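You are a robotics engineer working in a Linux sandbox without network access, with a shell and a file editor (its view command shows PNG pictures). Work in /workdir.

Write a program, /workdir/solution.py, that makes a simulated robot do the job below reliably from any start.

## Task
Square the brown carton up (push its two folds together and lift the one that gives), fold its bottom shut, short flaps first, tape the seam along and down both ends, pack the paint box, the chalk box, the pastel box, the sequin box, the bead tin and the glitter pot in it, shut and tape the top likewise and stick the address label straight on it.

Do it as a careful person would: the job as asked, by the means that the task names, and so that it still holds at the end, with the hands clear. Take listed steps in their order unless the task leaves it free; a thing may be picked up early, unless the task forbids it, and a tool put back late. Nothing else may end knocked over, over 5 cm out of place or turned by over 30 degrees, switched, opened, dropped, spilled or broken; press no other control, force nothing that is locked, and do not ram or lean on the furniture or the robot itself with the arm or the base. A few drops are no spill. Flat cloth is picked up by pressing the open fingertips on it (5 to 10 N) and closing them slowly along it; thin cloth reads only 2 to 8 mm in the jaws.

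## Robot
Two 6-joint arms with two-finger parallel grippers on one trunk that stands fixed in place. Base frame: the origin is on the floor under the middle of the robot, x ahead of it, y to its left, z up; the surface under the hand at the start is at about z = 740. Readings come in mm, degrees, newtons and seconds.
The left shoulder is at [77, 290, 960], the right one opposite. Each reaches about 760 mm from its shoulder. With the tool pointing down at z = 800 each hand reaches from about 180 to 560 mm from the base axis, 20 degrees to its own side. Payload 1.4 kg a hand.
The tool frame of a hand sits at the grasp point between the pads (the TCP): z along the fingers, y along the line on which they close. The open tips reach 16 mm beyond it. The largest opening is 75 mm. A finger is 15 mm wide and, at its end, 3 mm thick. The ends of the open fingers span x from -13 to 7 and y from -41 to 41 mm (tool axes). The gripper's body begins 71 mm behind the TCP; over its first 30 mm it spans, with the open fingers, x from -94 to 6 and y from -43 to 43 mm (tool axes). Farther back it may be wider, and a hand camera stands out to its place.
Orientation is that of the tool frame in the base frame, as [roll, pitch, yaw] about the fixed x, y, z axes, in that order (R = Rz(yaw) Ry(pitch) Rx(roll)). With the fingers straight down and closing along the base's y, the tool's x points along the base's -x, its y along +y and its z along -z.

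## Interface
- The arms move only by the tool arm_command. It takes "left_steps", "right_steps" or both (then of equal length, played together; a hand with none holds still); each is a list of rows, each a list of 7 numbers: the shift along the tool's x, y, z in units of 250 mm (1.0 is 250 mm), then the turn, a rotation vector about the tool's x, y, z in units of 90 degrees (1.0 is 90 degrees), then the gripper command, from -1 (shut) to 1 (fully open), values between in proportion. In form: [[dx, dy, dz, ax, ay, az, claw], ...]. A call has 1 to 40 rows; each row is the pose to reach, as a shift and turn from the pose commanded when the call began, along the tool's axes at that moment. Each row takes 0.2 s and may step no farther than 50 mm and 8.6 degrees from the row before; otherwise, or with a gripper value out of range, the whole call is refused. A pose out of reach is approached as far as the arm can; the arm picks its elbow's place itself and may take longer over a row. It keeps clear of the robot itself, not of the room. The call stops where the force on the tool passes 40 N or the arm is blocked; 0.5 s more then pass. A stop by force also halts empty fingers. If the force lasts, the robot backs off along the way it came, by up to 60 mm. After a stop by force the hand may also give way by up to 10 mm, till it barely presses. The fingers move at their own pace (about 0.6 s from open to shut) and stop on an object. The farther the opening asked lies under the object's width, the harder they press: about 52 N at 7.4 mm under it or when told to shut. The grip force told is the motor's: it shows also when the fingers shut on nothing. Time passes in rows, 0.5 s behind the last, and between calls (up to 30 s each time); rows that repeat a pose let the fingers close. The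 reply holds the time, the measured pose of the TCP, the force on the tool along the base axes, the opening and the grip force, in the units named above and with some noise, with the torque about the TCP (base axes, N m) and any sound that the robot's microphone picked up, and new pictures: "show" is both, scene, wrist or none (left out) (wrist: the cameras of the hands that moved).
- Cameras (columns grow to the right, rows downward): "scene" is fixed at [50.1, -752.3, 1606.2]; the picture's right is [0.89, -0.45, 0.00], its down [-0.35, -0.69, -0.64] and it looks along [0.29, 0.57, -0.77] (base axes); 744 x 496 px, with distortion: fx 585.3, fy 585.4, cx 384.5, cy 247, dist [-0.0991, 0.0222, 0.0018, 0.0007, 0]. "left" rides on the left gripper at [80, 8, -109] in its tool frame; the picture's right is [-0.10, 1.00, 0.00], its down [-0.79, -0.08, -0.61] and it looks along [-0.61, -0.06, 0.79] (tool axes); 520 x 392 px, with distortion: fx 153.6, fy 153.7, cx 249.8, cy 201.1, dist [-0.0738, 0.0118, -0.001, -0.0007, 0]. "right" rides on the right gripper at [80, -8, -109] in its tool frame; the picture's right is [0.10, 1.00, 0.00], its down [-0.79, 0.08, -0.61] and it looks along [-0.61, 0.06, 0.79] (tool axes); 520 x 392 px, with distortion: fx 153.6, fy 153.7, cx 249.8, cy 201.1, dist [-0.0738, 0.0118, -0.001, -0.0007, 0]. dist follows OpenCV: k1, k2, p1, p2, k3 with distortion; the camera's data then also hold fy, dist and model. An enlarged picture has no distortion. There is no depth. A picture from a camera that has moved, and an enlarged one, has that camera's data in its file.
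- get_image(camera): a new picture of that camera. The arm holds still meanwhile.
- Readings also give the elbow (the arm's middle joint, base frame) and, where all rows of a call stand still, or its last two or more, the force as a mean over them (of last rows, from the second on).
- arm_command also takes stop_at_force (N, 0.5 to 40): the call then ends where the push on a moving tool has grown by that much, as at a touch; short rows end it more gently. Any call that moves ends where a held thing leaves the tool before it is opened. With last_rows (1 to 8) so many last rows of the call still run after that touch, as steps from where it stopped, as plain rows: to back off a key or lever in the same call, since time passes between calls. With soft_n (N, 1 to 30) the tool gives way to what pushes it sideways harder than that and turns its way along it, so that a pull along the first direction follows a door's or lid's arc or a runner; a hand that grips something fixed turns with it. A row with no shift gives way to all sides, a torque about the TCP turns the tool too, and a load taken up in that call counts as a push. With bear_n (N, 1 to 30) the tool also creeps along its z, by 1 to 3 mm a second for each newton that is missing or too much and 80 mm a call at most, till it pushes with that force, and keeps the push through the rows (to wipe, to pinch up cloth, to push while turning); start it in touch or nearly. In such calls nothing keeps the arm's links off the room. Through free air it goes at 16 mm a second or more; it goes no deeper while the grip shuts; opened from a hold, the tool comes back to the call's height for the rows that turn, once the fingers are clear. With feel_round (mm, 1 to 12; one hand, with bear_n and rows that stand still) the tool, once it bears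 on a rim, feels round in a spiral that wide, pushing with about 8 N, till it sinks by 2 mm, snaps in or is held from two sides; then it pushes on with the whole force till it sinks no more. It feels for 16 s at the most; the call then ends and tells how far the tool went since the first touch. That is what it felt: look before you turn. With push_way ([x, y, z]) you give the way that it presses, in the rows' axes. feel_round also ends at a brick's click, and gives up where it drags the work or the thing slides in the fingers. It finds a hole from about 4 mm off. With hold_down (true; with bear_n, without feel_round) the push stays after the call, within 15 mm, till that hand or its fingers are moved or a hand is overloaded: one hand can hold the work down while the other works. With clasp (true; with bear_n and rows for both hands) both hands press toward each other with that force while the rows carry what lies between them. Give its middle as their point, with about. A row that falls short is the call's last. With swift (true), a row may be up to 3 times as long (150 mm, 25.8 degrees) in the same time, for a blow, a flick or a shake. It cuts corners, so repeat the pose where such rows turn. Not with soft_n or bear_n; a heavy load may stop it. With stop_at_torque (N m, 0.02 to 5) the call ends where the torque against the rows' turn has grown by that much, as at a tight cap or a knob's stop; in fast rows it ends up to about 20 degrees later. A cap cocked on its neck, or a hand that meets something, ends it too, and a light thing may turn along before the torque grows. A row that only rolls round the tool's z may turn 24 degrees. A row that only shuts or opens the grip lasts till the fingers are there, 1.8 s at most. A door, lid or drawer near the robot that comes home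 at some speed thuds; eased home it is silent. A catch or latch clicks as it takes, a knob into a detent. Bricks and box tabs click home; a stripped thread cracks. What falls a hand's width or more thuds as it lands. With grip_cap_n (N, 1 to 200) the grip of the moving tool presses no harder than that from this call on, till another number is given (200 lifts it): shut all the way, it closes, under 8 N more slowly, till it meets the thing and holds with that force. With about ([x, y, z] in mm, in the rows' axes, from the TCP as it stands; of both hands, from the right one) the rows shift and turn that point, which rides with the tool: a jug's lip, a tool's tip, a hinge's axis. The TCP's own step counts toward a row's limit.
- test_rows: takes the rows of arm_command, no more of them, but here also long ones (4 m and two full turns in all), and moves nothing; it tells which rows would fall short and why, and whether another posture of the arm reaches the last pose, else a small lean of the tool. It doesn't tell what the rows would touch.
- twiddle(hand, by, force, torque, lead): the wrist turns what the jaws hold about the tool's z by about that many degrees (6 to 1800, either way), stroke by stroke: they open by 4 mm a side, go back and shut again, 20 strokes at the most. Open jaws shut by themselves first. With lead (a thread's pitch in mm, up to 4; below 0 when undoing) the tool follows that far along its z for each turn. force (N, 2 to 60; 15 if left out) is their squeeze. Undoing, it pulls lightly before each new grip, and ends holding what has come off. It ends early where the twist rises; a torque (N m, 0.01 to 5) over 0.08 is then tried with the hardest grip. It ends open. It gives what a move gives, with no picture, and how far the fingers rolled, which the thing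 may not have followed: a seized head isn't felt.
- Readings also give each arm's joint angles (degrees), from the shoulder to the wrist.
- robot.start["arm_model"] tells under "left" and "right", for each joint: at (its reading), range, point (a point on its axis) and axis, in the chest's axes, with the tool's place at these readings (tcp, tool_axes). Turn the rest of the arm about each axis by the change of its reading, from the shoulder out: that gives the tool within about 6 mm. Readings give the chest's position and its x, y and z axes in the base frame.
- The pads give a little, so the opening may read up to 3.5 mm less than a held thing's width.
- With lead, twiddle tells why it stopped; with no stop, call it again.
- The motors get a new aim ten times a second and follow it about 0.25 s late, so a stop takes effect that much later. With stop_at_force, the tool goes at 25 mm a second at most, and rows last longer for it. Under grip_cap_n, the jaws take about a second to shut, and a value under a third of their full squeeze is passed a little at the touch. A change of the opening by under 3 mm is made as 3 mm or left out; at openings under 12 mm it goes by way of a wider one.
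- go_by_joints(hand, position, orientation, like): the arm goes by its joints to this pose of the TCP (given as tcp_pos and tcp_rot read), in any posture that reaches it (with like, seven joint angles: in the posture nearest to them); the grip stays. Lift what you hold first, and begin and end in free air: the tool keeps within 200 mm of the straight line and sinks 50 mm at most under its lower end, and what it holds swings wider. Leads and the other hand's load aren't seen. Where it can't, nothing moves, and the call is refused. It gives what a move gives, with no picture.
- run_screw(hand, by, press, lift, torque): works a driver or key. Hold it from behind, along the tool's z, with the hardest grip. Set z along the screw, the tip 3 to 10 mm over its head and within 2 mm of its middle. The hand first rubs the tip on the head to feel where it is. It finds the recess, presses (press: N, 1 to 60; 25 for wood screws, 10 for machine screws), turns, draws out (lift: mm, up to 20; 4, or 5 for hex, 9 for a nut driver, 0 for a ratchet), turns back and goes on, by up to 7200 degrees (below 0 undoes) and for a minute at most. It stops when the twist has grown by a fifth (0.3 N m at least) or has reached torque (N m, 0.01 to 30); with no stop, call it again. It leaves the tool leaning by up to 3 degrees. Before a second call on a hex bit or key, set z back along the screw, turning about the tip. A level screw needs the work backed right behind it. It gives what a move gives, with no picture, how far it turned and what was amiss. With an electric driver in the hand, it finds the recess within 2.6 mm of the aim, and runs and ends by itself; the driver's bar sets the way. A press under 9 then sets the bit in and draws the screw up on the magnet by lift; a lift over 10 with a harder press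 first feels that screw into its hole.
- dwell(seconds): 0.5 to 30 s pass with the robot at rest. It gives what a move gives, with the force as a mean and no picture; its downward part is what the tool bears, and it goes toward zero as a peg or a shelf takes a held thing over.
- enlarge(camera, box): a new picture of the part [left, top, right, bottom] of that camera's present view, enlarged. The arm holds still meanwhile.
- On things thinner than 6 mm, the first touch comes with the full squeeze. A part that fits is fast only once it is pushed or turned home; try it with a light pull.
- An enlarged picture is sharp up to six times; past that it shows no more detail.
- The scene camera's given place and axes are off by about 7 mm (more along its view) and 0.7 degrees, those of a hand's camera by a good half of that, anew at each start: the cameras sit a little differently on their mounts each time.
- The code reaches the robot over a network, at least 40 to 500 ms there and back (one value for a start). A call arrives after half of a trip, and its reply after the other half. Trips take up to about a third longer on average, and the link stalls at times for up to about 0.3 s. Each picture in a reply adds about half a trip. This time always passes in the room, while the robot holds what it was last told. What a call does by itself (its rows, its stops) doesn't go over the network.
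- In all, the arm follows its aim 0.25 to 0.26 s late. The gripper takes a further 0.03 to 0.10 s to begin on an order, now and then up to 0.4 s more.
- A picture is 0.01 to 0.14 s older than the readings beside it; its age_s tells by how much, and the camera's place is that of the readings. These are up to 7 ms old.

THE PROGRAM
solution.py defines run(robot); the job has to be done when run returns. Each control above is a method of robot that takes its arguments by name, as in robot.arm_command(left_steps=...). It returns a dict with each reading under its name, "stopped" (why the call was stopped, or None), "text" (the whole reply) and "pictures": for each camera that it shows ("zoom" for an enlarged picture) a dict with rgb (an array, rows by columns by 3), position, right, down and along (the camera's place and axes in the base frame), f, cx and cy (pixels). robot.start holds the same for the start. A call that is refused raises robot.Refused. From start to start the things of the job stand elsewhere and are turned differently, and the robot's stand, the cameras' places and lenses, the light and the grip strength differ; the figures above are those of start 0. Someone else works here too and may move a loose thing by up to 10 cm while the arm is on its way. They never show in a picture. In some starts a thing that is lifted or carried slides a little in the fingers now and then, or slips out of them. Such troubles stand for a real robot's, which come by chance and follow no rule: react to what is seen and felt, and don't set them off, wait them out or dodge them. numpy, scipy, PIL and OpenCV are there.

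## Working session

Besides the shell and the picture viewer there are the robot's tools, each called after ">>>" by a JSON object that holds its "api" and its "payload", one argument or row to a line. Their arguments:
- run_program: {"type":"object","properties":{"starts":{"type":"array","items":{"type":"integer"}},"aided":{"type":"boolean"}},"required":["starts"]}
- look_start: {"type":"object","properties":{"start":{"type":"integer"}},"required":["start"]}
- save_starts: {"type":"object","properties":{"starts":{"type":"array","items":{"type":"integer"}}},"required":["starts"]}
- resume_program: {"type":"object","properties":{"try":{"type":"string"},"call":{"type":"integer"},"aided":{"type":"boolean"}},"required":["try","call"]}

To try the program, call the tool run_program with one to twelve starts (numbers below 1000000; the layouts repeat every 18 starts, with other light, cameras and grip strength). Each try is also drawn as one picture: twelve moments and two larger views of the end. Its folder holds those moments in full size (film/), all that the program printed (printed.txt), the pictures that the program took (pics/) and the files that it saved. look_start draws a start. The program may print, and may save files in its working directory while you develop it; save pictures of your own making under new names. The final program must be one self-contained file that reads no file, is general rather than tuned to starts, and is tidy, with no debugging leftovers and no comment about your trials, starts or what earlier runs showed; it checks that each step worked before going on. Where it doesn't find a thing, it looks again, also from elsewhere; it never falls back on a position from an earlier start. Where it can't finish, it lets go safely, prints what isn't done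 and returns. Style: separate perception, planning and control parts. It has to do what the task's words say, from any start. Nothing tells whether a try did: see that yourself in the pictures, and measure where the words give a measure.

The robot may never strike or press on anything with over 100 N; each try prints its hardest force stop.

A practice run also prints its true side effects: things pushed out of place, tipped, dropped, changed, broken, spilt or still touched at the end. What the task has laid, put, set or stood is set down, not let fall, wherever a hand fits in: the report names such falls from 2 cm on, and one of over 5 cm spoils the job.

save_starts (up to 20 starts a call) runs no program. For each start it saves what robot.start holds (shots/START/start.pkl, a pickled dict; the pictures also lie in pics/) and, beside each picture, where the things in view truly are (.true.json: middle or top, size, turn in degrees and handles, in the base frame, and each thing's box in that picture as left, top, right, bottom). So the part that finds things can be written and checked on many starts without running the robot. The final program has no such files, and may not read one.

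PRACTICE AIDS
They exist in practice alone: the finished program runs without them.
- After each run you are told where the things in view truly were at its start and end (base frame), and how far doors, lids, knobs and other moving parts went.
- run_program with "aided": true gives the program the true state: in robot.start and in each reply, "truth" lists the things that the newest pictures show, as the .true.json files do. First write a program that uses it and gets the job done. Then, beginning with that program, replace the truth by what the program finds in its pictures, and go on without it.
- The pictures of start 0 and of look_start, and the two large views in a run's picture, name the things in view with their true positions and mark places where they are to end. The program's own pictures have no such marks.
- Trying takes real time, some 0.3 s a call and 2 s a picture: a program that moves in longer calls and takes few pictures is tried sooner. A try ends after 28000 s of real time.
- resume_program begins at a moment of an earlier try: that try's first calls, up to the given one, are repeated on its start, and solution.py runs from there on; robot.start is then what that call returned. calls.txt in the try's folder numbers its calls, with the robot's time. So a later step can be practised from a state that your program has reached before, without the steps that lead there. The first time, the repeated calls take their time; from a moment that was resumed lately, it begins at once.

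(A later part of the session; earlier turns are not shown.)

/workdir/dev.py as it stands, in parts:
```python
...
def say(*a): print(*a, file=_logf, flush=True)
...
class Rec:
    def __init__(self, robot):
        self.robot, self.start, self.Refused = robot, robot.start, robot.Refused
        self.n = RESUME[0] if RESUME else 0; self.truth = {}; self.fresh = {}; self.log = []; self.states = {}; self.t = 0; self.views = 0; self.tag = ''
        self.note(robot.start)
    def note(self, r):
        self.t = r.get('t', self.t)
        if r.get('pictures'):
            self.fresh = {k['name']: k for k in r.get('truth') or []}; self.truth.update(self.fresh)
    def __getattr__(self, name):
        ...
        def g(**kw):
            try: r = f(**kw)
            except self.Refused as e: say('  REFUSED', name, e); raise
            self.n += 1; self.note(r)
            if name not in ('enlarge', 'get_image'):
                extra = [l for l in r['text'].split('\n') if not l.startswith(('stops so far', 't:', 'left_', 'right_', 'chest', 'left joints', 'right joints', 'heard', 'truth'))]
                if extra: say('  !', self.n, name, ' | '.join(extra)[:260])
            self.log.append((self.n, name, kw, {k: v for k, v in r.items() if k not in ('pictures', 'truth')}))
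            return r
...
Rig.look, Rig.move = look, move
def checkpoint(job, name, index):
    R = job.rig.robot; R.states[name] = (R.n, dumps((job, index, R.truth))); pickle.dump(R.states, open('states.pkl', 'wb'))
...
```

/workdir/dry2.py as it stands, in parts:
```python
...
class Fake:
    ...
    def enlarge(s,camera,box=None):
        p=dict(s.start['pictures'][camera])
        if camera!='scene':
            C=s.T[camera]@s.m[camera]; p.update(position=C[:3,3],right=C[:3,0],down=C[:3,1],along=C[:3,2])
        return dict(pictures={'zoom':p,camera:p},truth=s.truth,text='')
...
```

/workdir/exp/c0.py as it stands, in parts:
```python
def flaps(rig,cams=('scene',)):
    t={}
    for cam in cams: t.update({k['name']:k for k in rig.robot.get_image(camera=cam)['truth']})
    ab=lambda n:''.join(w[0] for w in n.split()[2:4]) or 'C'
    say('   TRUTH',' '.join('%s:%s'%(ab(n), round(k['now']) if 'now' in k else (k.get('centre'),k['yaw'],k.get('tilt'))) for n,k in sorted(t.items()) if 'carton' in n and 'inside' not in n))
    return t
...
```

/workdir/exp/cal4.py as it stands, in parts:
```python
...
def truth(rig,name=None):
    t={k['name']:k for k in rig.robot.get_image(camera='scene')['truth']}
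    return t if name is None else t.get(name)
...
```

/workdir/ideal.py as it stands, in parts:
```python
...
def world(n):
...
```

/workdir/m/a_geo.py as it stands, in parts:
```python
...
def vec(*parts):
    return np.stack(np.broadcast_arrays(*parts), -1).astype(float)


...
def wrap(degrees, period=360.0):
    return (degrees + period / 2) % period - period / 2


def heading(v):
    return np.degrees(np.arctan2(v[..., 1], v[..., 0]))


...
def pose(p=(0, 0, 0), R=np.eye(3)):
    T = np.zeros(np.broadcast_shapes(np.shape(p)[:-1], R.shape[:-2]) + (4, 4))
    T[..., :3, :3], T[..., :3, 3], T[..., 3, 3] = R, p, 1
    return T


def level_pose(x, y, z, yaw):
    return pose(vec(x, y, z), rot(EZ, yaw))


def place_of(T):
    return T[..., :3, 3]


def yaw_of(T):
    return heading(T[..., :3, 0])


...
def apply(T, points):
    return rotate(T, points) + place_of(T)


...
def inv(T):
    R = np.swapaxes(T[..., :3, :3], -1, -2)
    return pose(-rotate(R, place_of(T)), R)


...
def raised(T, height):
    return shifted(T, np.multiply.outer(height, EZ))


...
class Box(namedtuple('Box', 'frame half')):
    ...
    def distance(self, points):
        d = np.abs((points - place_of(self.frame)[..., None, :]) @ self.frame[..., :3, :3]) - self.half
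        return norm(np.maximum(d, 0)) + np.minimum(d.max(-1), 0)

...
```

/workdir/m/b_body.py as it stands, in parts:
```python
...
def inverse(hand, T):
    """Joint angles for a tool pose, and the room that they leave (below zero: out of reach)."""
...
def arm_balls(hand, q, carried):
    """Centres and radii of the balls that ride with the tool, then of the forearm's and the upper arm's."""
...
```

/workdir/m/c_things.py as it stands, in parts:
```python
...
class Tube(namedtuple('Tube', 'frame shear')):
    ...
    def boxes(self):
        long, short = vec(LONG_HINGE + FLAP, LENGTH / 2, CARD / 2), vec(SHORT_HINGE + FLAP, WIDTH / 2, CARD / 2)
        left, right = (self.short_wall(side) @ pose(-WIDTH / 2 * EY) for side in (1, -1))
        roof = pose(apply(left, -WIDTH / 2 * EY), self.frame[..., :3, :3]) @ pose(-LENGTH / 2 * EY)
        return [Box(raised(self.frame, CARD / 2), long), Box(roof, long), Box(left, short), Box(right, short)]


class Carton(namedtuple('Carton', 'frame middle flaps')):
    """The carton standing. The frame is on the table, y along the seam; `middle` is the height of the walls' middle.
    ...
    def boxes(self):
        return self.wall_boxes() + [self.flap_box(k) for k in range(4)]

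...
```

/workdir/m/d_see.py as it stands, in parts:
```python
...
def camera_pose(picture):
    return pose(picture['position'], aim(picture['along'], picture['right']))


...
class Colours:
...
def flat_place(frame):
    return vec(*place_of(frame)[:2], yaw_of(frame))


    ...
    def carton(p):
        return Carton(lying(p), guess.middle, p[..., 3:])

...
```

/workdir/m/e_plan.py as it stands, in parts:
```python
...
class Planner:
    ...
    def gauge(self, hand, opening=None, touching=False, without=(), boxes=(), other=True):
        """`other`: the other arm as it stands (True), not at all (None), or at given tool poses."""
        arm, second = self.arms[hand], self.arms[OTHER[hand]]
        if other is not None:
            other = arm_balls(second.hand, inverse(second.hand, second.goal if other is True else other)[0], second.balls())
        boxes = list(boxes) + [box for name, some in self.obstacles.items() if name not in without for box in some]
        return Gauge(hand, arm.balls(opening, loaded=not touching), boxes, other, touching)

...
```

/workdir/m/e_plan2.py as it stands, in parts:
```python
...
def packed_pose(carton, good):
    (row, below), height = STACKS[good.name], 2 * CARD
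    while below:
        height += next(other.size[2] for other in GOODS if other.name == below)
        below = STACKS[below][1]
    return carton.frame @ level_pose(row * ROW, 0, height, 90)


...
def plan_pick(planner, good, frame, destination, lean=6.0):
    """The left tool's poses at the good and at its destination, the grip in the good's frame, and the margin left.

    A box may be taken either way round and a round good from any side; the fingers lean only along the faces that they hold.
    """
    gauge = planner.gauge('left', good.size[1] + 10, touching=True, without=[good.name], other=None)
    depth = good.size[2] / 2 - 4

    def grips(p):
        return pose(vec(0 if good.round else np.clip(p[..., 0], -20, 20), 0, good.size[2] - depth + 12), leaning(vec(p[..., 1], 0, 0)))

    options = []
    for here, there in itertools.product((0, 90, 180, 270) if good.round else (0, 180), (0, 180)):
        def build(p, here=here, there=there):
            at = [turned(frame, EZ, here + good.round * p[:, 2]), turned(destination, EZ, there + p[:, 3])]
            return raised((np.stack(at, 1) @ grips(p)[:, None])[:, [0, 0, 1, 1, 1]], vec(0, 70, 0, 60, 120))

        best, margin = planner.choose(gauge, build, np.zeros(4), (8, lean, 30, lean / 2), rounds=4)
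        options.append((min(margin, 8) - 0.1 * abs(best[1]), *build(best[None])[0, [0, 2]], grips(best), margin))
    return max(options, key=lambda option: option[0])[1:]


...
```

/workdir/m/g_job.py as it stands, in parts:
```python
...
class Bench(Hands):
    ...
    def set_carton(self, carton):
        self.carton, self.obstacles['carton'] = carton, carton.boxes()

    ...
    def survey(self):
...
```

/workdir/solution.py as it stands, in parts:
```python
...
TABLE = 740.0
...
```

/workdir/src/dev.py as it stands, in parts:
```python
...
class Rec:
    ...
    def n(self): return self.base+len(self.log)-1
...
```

```bash
cd /workdir && python3 - <<'E'
s=open('m/e_plan2.py').read()
s=s.replace("    depth = good.size[2] / 2 - 4\n","").replace("good.size[2] - depth + 12)","FINGERTIP[2] + 7)")
open('m/e_plan2.py','w').write(s)
E
cat > tmp/d1.py <<'E'
import sys; sys.argv=['x','4']
exec(open('/workdir/ideal.py').read().split("if __name__")[0])
job,R=world(4); STEP=1; job.survey(); job.station=vec(400,-50); job.set_carton(Carton(level_pose(400,-50,TABLE,-11),ON_BOTTOM,np.zeros(4)))
for g in GOODS:
    d=packed_pose(job.carton,g); here,there,grip,m=plan_pick(job.planner,g,job.goods[g],d)
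    G=job.planner.gauge('left',g.size[1]+10,touching=True,without=[g.name],other=None); q,room=inverse('left',np.stack([here,there,raised(there,60),raised(there,120)]))
    c,r=arm_balls('left',q[1],G.carried); D=np.array([b.distance(c)-r for b in job.carton.boxes()]); k=np.unravel_index(D[:,4:].argmin(),D[:,4:].shape)
    print(g.name,'%.1f'%m,room,G(q),k,G.carried[k[1]+4],D[:,4:].min().round(1))
E
./py tmp/d1.py
```

```text
paint box -7.4 [10.5  3.8  3.8  3.8] [10.5 -7.4 -7.4 -6.8] (np.int64(3), np.int64(5)) [-12.  -35.5 -45.   19. ] -3.6
chalk box -4.4 [30.5  7.6  7.6  7.6] [ 9.2 -4.4 -4.4 -3.9] (np.int64(1), np.int64(4)) [-12.  39. -45.  19.] -2.1
pastel box -2.9 [36.8  6.9  6.9  6.9] [13.6 -2.9 -2.9  4.3] (np.int64(1), np.int64(4)) [-12.  37. -45.  19.] -0.6
sequin box -22.1 [-12.8  -3.9  -7.5 -18.1] [25.  -6.9 -6.7 15.6] (np.int64(3), np.int64(5)) [-12.  -35.5 -45.   19. ] -3.2
bead tin -11.1 [5.8 3.  3.  3. ] [ 14.9 -11.1 -10.7  16.8] (np.int64(8), np.int64(5)) [-12. -39. -45.  19.] -7.1
glitter pot -18.2 [-14.2   0.2   0.2   0.2] [ 5.8 -3.8 -3.8 11.8] (np.int64(6), np.int64(4)) [-12.  34. -45.  19.] -1.4
```

```bash
cd /workdir
python3 - <<'E'
s=open('dev.py').read()
s=s.replace("def checkpoint(",'''def tcarton(t):
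    ab=lambda n:''.join(w[0] for w in n.split()[2:4]); o=''
    a,b=t.get('brown carton left wall'),t.get('brown carton right wall'); k=t.get('brown carton')
    if k: o+='front %s yaw %s tilt %s '%(k['centre'],k['yaw'],k.get('tilt'))
    if a and b: a,b=vec(*a['centre']),vec(*b['centre']); o+='mid %s yaw %.1f '%((a+b)/2,heading(a-b)-90)
    return o+' '.join('%s:%.0f'%(ab(n),k['now']) for n,k in sorted(t.items()) if 'carton' in n and 'now' in k and 'back wall' not in n and 'right wall' not in n)
def peek(job,cams=('scene',)):
    t={}
    for c in cams: t.update({k['name']:k for k in job.rig.robot.get_image(camera=c).get('truth') or []})
    say('   PEEK',job.rig.robot.n,tcarton(t)); return t
def snap(job,at,size=400,cam='scene'):
    R=job.rig.robot; p=R.start['pictures']['scene']; l=apply(inv(camera_pose(p)),at); u=l[:2]/l[2]*p['f']+(p['cx'],p['cy']); h=size/2*p['f']/l[2]*vec(1.5,1); u=np.clip(u,h,(744,496)-h)
    cv2.imwrite('snap%04d.png'%R.n,R.enlarge(camera='scene',box=[int(v) for v in(*(u-h),*(u+h))])['pictures']['zoom']['rgb'][:,:,::-1])
def _wrap(name,report):
    f=getattr(Bench,name)
    def g(self,*a,**k):
        R=self.rig.robot; R.truth_seen={}; r=f(self,*a,**k); say('  SEE',R.n,name[4:],report(self,R.truth_seen,*a)); return r
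    setattr(Bench,name,g)
def _d(frame,k,turn=0): return str(np.r_[place_of(frame)[:2]-k['centre'][:2],wrap(yaw_of(frame)-k['yaw']-turn,180)]) if k else '-'
_wrap('see_tube',lambda j,t:'%s %.0f | %s'%(flat_place(j.tube.frame),j.tube.shear,tcarton(t)))
_wrap('see_carton',lambda j,t,*a:'%s %s | %s'%(flat_place(j.carton.frame),j.carton.flaps.round(),tcarton(t)))
_wrap('see_gun',lambda j,t:'%s err %s'%(flat_place(j.gun),_d(j.gun@pose((-141.5,50.5,0)),t.get('red tape gun'))))
_wrap('see_label',lambda j,t:'%s err %s'%(flat_place(j.label),_d(j.label,t.get('address label'),90)))
_wrap('see_good',lambda j,t,g:'%s %s err %s'%(g.name,flat_place(j.goods[g]),_d(j.goods[g],t.get(g.name))))
_locate=locate; SCORES=[]
def locate(*a,**k):
    f=_locate(*a,**k)
    if VERBOSE or f.agreement<0.6: say('     fit',f.value.round(),'%.2f %.2f'%f[1:])
    return f
def checkpoint(''')
s=s.replace("self.truth.update(self.fresh)","self.truth.update(self.fresh); self.truth_seen.update(self.fresh)").replace("self.truth = {}; self.fresh","self.truth = {}; self.truth_seen = {}; self.fresh")
s=s.replace("'left joints', 'right joints', 'heard', 'truth'))]","'left joints', 'right joints', 'truth'))]")
open('dev.py','w').write(s)
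E
U=4 VB=1 ./mk
```

```text
20:36:12
```

>>> {"api": "run_program", "payload": {
  "starts": [4,5],
  "aided": true
}}

```text
start 4: the program ran to its end; ended at 426 s after 185 calls; force stops 0; side effects: none; picture: runs/049_start4/film.png
truly, at the start (base frame, mm): brown carton middle [441.0, -61.0, 742.0], turned -110.0 degrees; paint box middle [465.0, 187.0, 754.0], turned 158.0 degrees; brown carton inside top [400.0, -45.0, 828.0], turned -110.0 degrees; chalk box middle [345.0, 187.0, 751.0], turned -102.0 degrees; pastel box middle [447.0, 299.0, 750.0], turned -51.0 degrees; sequin box middle [589.0, 113.0, 752.0], turned 129.0 degrees; bead tin middle [569.0, 216.0, 752.0], turned -116.0 degrees; glitter pot middle [677.0, 190.0, 756.0], turned 167.0 degrees; address label middle [681.0, -525.0, 815.0], turned -95.0 degrees; wooden gift tray middle [350.0, 480.0, 755.0], turned -90.0 degrees; round tape measure middle [394.0, 658.0, 752.0], turned 90.0 degrees; brown carton back bottom flap middle [294.0, -187.0, 752.0], turned to 0.0 degrees (shut 90.0, open 0.0); ribbon roll middle [220.0, 658.0, 753.0], turned 90.0 degrees; needle case middle [451.0, 658.0, 763.0], turned 90.0 degrees; brown carton right bottom flap middle [285.0, -221.0, 745.0], turned to -0.0 degrees (shut 90.0, open 0.0); brown carton back wall middle [382.0, -220.0, 752.0], turned to 178.0 degrees (shut 90.0, open 0.0)
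truly, at the end (base frame, mm): brown carton middle [441.0, -20.0, 742.0], turned -121.0 degrees; paint box middle [465.0, 187.0, 754.0], turned 158.0 degrees; brown carton inside top [403.0, 3.0, 828.0], turned -121.0 degrees; chalk box middle [345.0, 187.0, 751.0], turned -102.0 degrees; pastel box middle [447.0, 299.0, 750.0], turned -51.0 degrees; sequin box middle [589.0, 113.0, 752.0], turned 129.0 degrees; bead tin middle [569.0, 216.0, 752.0], turned -116.0 degrees; glitter pot middle [677.0, 190.0, 756.0], turned 167.0 degrees; address label middle [681.0, -525.0, 815.0], turned -95.0 degrees; brown carton left wall middle [459.0, 10.0, 749.0], turned to 2.6 degrees (shut 90.0, open 0.0); brown carton left bottom flap middle [382.0, 56.0, 749.0], turned to 0.0 degrees (shut 90.0, open 0.0); brown carton left top flap middle [537.0, -36.0, 749.0], turned to 0.0 degrees (shut 90.0, open 0.0); brown carton front bottom flap middle [361.0, 28.0, 742.0], turned to 0.0 degrees (shut 90.0, open 0.0); brown carton front top flap middle [522.0, -68.0, 742.0], turned to 0.1 degrees (shut 90.0, open 0.0); brown carton right wall middle [336.0, -196.0, 746.0], turned to 2.6 degrees (shut 90.0, open 0.0); brown carton right bottom flap middle [259.0, -150.0, 745.0], turned to -0.1 degrees (shut 90.0, open 0.0)
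truly, parts that move: brown carton back bottom flap turns from 90 (shut) to 0 (open) degrees: 0 at the start, 0 to 0.1 on the way, 0.1 at the end; brown carton right bottom flap turns from 90 (shut) to 0 (open) degrees: -0 at the start, -0.1 to -0 on the way, -0.1 at the end; brown carton back wall turns from 90 (shut) to 0 (open) degrees: 178 at the start, 144.6 to 178 on the way, 177.4 at the end; brown carton front bottom flap turns from 90 (shut) to 0 (open) degrees: 0 at the start, 0 to 0 on the way, 0 at the end; brown carton left bottom flap turns from 90 (shut) to 0 (open) degrees: 0 at the start, 0 to 0 on the way, 0 at the end; brown carton right wall turns from 90 (shut) to 0 (open) degrees: 2 at the start, 2 to 35.4 on the way, 2.6 at the end; brown carton left wall turns from 90 (shut) to 0 (open) degrees: 2 at the start, 2 to 35.4 on the way, 2.6 at the end; brown carton back top flap turns from 90 (shut) to 0 (open) degrees: 0 at the start, 0 to 0.1 on the way, 0.1 at the end
EXC Traceback (most recent call last):
  File "solution.py", line 2132, in run
    steps[k][1]()
    ~~~~~~~~~~~^^
  File "solution.py", line 1723, in square_up
    raise Trouble('the carton does not stay square')
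<run_path>.Trouble: the carton does not stay square

start 5: the program ran to its end; ended at 133 s after 62 calls; force stops 0; side effects: none; picture: runs/049_start5/film.png
truly, at the start (base frame, mm): brown carton middle [363.0, 83.0, 742.0], turned -77.0 degrees; paint box middle [436.0, 311.0, 754.0], turned -36.0 degrees; brown carton inside top [320.0, 72.0, 828.0], turned -77.0 degrees; chalk box middle [295.0, 313.0, 751.0], turned -25.0 degrees; pastel box middle [286.0, 460.0, 750.0], turned 119.0 degrees; sequin box middle [571.0, 346.0, 752.0], turned 66.0 degrees; bead tin middle [640.0, 448.0, 752.0], turned 24.0 degrees; glitter pot middle [396.0, 424.0, 756.0], turned 9.0 degrees; address label middle [650.0, -284.0, 815.0], turned -123.0 degrees; brown carton front bottom flap middle [272.0, 61.0, 742.0], turned to 0.0 degrees (shut 90.0, open 0.0); brown carton left bottom flap middle [268.0, 96.0, 749.0], turned to 0.0 degrees (shut 90.0, open 0.0); brown carton left wall middle [355.0, 117.0, 749.0], turned to 2.0 degrees (shut 90.0, open 0.0); brown carton back bottom flap middle [311.0, -104.0, 752.0], turned to 0.0 degrees (shut 90.0, open 0.0); brown carton back wall middle [402.0, -83.0, 752.0], turned to 178.0 degrees (shut 90.0, open 0.0); brown carton right bottom flap middle [323.0, -138.0, 745.0], turned to -0.0 degrees (shut 90.0, open 0.0); brown carton right wall middle [410.0, -117.0, 745.0], turned to 2.0 degrees (shut 90.0, open 0.0)
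truly, at the end (base frame, mm): brown carton middle [363.0, 83.0, 742.0], turned -77.0 degrees; paint box middle [436.0, 311.0, 754.0], turned -36.0 degrees; brown carton inside top [320.0, 72.0, 828.0], turned -77.0 degrees; chalk box middle [295.0, 313.0, 751.0], turned -25.0 degrees; pastel box middle [286.0, 460.0, 750.0], turned 119.0 degrees; sequin box middle [571.0, 346.0, 752.0], turned 66.0 degrees; bead tin middle [640.0, 448.0, 752.0], turned 24.0 degrees; glitter pot middle [396.0, 424.0, 756.0], turned 9.0 degrees; address label middle [650.0, -284.0, 815.0], turned -123.0 degrees; label feeder middle [671.0, -298.0, 777.0], turned -123.0 degrees; red tape gun middle [397.0, -307.0, 769.0], turned -2.0 degrees; brown carton right top flap middle [498.0, -96.0, 745.0], turned to -0.0 degrees (shut 90.0, open 0.0); brown carton right wall middle [410.0, -117.0, 745.0], turned to 2.0 degrees (shut 90.0, open 0.0); brown carton back top flap middle [494.0, -61.0, 752.0], turned to 0.0 degrees (shut 90.0, open 0.0); brown carton back wall middle [402.0, -83.0, 752.0], turned to 178.0 degrees (shut 90.0, open 0.0); carton leaflet middle [663.0, 28.0, 873.0], turned -88.0 degrees
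truly, parts that move: brown carton front bottom flap turns from 90 (shut) to 0 (open) degrees: 0 at the start, 0 to 0 on the way, 0 at the end; brown carton left bottom flap turns from 90 (shut) to 0 (open) degrees: 0 at the start, 0 to 0 on the way, 0 at the end; brown carton left wall turns from 90 (shut) to 0 (open) degrees: 2 at the start, 2 to 2 on the way, 2 at the end; brown carton back bottom flap turns from 90 (shut) to 0 (open) degrees: 0 at the start, 0 to 0 on the way, 0 at the end; brown carton back wall turns from 90 (shut) to 0 (open) degrees: 178 at the start, 178 to 178 on the way, 178 at the end; brown carton right bottom flap turns from 90 (shut) to 0 (open) degrees: -0 at the start, -0 to -0 on the way, -0 at the end; brown carton right wall turns from 90 (shut) to 0 (open) degrees: 2 at the start, 2 to 2 on the way, 2 at the end; brown carton left top flap turns from 90 (shut) to 0 (open) degrees: 0 at the start, 0 to 0 on the way, 0 at the end
EXC , in run
    steps[k][1]()
    ~~~~~~~~~~~^^
  File "solution.py", line 1690, in survey
    self.search_goods(GOODS)
    ~~~~~~~~~~~~~~~~~^^^^^^^
  File "solution.py", line 1671, in search_goods
    raise Trouble(f'the {goods[0].name} was not found')
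<run_path>.Trouble: the sequin box was not found
```

```bash
cd /workdir && sed -n '/== 1/,$p' runs/049_start4/dev.txt | grep -v "^  mv .* w \[0. 0. 0.\]\|^  mv .* w \[ *-\?0\. *-\?0\. *-\?0\.\]" | cut -c1-190 | head -75; sed -n '/== 1/,$p' runs/049_start5/dev.txt | grep "fit\|SEE" | cut -c1-150
```

```text
== 1 find the things  call 38 t 75 real 74
     fit [443. -58. -22.   2.] 0.86 0.90
  SEE 42 tube [442.8 -57.9 -21.5] 2 | front [441.0, -61.0, 742.0] yaw -110.0 tilt 0 mid [ 411.5 -140.5  747. ] yaw -20.7 bb:0 fb:0 lb:0 lw:2 rb:-0
     fit [ 471. -445.   23.] 0.70 0.92
     fit [ 478. -450.   21.] 0.67 0.94
  SEE 46 gun [ 598.4 -465.2   21.4] err [ 2.3  3.1 -1.6]
     fit [ 674. -518.  -10.] 0.42 0.92
     fit [ 673. -526.   -7.] 0.77 0.91
     fit [ 672. -525.   -6.] 0.84 0.96
  SEE 52 label [ 671.9 -525.4   -5.9] err [-9.1 -0.4 -0.9]
     fit [460. 186. 155.] 0.48 0.81
     fit [342. 184.  82.] 0.52 0.74
     fit [445. 299. 134.] 0.50 0.85
     fit [464. 503.  95.] 0.17 0.89
     fit [561. 219.   5.] 0.58 0.80
     fit [668. 192.  -2.] 0.75 0.74
     fit [579. 113. 138.] 0.40 0.67
== 2 square the carton up  call 58 t 121 real 115
     fit [441. -63. -20.  -3.] 0.92 0.97
  SEE 62 tube [441.5 -63.  -20.1] 3 | front [441.0, -61.0, 742.0] yaw -110.0 tilt 0 mid [ 411.5 -140.5  747. ] yaw -20.7 bb:0 bt:0 fb:0 lb:0 lw:2 rb:-0 rt:-0
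  mv 66 l [480.  60. 737.] err [-4.  6. -3.] 2d F [-2.  1.  5.] w [ 0.  0. -5.] o 0.0
  mv 66 r [ 333. -352.  736.] err [-3. -3. -4.] 2d F [-3.  2.  4.] w [ 0.  0. -4.] o 0.0
  mv 67 l [478.  60. 733.] err [-6.  6. -7.] 2d F [ 3.  3. 19.] w [ -1.  -4. -20.] o 0.0
  mv 68 r [ 339. -324.  742.] err [-2. 13.  5.] 4d F [ 0. -2. -1.] w [2. 5. 0.] o 0.0
  mv 69 r [ 346. -314.  830.] err [-3.  2. -3.] 1d F [-2. -5.  0.] w [ 3.  7. -2.] o 0.0
  mv 70 l [478.  59. 733.] err [-7.  5. -7.] 2d F [ 3.  6. 19.] w [ -2.  -6. -20.] o 0.0
  mv 70 r [ 345. -313.  830.] err [-3.  3. -2.] 1d F [-3. -9.  1.] w [ 4. 11. -3.] o 0.0
  mv 71 l [477.  58. 734.] err [-7.  4. -6.] 2d F [ 3.  8. 19.] w [ -3.  -8. -20.] o 0.0
  mv 71 r [ 346. -306.  835.] err [-3. 10.  2.] 2d F [-3. -6.  2.] w [ 5. 14. -4.] o 0.0
  mv 72 l [476.  57. 734.] err [-8.  3. -6.] 2d F [ 4.  9. 18.] w [ -3.  -9. -20.] o 0.0
  mv 72 r [ 345. -291.  841.] err [-4. 25.  9.] 6d F [-1. -4.  1.] w [ 6. 17. -4.] o 0.0
     fit [442. -56. -22.  -1.] 0.94 0.86
  SEE 79 tube [442.5 -55.8 -21.7] 1 | front [443.0, -54.0, 742.0] yaw -112.0 tilt 0 mid [ 411.  -132.5  749. ] yaw -22.0 bb:0 bt:0 fb:0 lb:0 lw:4 rb:-0 rt:-0
  mv 83 l [484.  65. 737.] err [-5.  5. -3.] 2d F [-3.  1.  6.] w [ 0.  0. -5.] o 0.0
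  mv 83 r [ 327. -342.  736.] err [-3. -4. -4.] 2d F [-1. -0.  2.] w [ 0.  0. -4.] o 0.0
  mv 84 l [481.  65. 733.] err [-7.  5. -7.] 2d F [ 0.  4. 18.] w [ -1.  -4. -20.] o 0.0
  mv 85 r [ 336. -314.  743.] err [ 1. 12.  6.] 4d F [ 0. -3. -1.] w [2. 5. 0.] o 0.0
  mv 86 r [ 341. -294.  835.] err [-2. 12.  3.] 2d F [-0.  2. -2.] w [ 3.  7. -2.] o 0.0
  mv 87 l [481.  63. 733.] err [-7.  4. -7.] 2d F [ 2.  6. 18.] w [ -2.  -6. -20.] o 0.0
  mv 87 r [ 340. -290.  838.] err [-3. 15.  6.] 4d F [-2. -2.  1.] w [ 4. 11. -3.] o 0.0
  mv 88 l [481.  62. 734.] err [-8.  3. -6.] 2d F [ 5.  7. 19.] w [ -3.  -8. -20.] o 0.0
  mv 88 r [ 340. -283.  841.] err [-4. 22.  9.] 6d F [-1. -2. -1.] w [ 5. 14. -4.] o 0.0
  mv 89 l [480.  62. 734.] err [-8.  2. -6.] 2d F [ 3.  8. 19.] w [ -4.  -9. -20.] o 0.0
  mv 89 r [ 339. -278.  844.] err [-4. 28. 12.] 7d F [-0. -2. -0.] w [ 6. 16. -4.] o 0.0
     fit [441. -50. -23.  -3.] 0.93 0.98
  SEE 96 tube [441.4 -50.5 -22.9] 3 | front [441.0, -50.0, 742.0] yaw -113.0 tilt 0 mid [ 408.  -127.5  747. ] yaw -23.0 bb:0 bt:0 fb:0 lb:0 lw:2 rb:-0 rt:-0
  mv 100 l [485.  70. 737.] err [-5.  6. -3.] 2d F [-0.  1.  5.] w [ 0.  0. -5.] o 0.0
  mv 100 r [ 318. -334.  736.] err [-5. -3. -4.] 2d F [-1. -1.  4.] w [ 0.  0. -4.] o 0.0
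  mv 101 l [483.  69. 733.] err [-7.  6. -7.] 2d F [ 0.  4. 19.] w [ -2.  -4. -20.] o 0.0
  mv 102 r [ 329. -306.  744.] err [ 1. 12.  6.] 4d F [ 0. -2. -2.] w [2. 5. 0.] o 0.0
  mv 103 r [ 335. -287.  835.] err [-2. 11.  3.] 3d F [-0. -0. -0.] w [ 3.  7. -2.] o 0.0
  mv 104 l [483.  68. 734.] err [-7.  5. -6.] 2d F [ 8.  6. 18.] w [ -3.  -6. -20.] o 0.0
  mv 104 r [ 333. -282.  837.] err [-3. 16.  5.] 4d F [-0. -4. -0.] w [ 4. 11. -3.] o 0.0
  mv 105 l [482.  67. 734.] err [-8.  3. -6.] 2d F [ 4.  7. 19.] w [ -3.  -8. -20.] o 0.0
  mv 105 r [ 333. -276.  841.] err [-4. 22.  9.] 6d F [-0. -3.  0.] w [ 5. 14. -4.] o 0.0
  mv 106 l [481.  67. 734.] err [-8.  3. -6.] 2d F [ 4.  8. 18.] w [ -4.  -9. -20.] o 0.0
  mv 106 r [ 333. -272.  845.] err [-4. 26. 12.] 7d F [-2. -2. -1.] w [ 6. 16. -4.] o 0.0
  mv 107 l [482.  66. 734.] err [-8.  2. -6.] 2d F [ 7. 10. 19.] w [ -4. -11. -20.] o 0.0
  mv 107 r [ 332. -267.  847.] err [-5. 32. 15.] 8d F [-1. -1.  0.] w [ 8. 19. -5.] o 0.0
     fit [440. -45. -25.  -2.] 0.92 0.98
  SEE 114 tube [439.8 -44.9 -25.3] 2 | front [439.0, -45.0, 742.0] yaw -115.0 tilt 0 mid [ 403. -122.  747.] yaw -25.1 bb:0 bt:0 fb:-0 lb:0 lw:2 rb:-0 rt:-0
  mv 118 l [488.  73. 737.] err [-4.  6. -3.] 2d F [-1.  0.  5.] w [ 0.  0. -5.] o 0.0
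  mv 118 r [ 307. -324.  736.] err [-3. -5. -4.] 2d F [-1. -0.  4.] w [ 0.  0. -4.] o 0.0
  mv 119 l [486.  72. 733.] err [-7.  5. -7.] 2d F [ 3.  3. 20.] w [ -2.  -4. -20.] o 0.0
  mv 120 r [ 318. -298.  744.] err [ 2. 10.  6.] 3d F [-1. -2.  0.] w [2. 5. 0.] o 0.0
  mv 121 r [ 323. -280.  834.] err [-2. 10.  2.] 2d F [ 0.  0. -1.] w [ 3.  7. -2.] o 0.0
  mv 122 l [485.  71. 734.] err [-7.  4. -6.] 2d F [ 5.  5. 18.] w [ -3.  -6. -20.] o 0.0
  mv 122 r [ 323. -275.  839.] err [-1. 15.  7.] 4d F [-2.  2.  1.] w [ 5. 11. -3.] o 0.0
  mv 123 l [484.  70. 734.] err [-8.  3. -6.] 2d F [ 5.  6. 19.] w [ -4.  -7. -20.] o 0.0
  mv 123 r [ 323. -271.  842.] err [-1. 19. 10.] 5d F [-1. -0. -1.] w [ 6. 13. -4.] o 0.0
  mv 124 l [484.  69. 734.] err [-9.  2. -6.] 2d F [ 3.  8. 18.] w [ -4.  -9. -20.] o 0.0
  mv 124 r [ 322. -266.  845.] err [-2. 23. 13.] 6d F [-1. -1. -1.] w [ 7. 16. -4.] o 0.0
  mv 125 l [483.  69. 734.] err [-9.  1. -6.] 2d F [ 8.  9. 19.] w [ -5. -10. -20.] o 0.0
  mv 125 r [ 322. -262.  847.] err [-2. 28. 15.] 8d F [-1. -2.  0.] w [ 8. 19. -5.] o 0.0
     fit [438. -37. -27.  -3.] 0.94 0.91
     fit [365.  74.  13.   2.] 0.87 0.93
  SEE 44 tube [364.7  73.5  13.2] 2 | front [363.0, 83.0, 742.0] yaw -77.0 tilt 0 bb:0 fb:0 ft:0 lb:0 lt:0 lw:2 rb:-0
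     fit [ 431. -309.   -2.] 0.66 0.94
     fit [ 434. -308.   -3.] 0.71 0.96
  SEE 48 gun [ 537.9 -370.8   -2.5] err [ 1.8 -7.1 -0.5]
     fit [ 645. -293.  -33.] 0.90 0.93
     fit [ 650. -290.  -31.] 0.32 0.95
     fit [ 651. -290.  -32.] 0.71 0.81
  SEE 54 label [ 651.4 -290.2  -31.8] err [ 1.4 -6.2  1.2]
     fit [434. 304. 145.] 0.56 0.85
     fit [294. 305. 156.] 0.61 0.88
     fit [283. 452. 120.] 0.46 0.56
     fit [392. 608.  53.] -0.03 0.04
     fit [634. 441.   9.] 0.68 0.85
     fit [393. 417.   3.] 0.76 0.87
     fit [402. 603.  36.] -0.31 0.10
     fit [398. 607.  43.] -0.22 0.09
```

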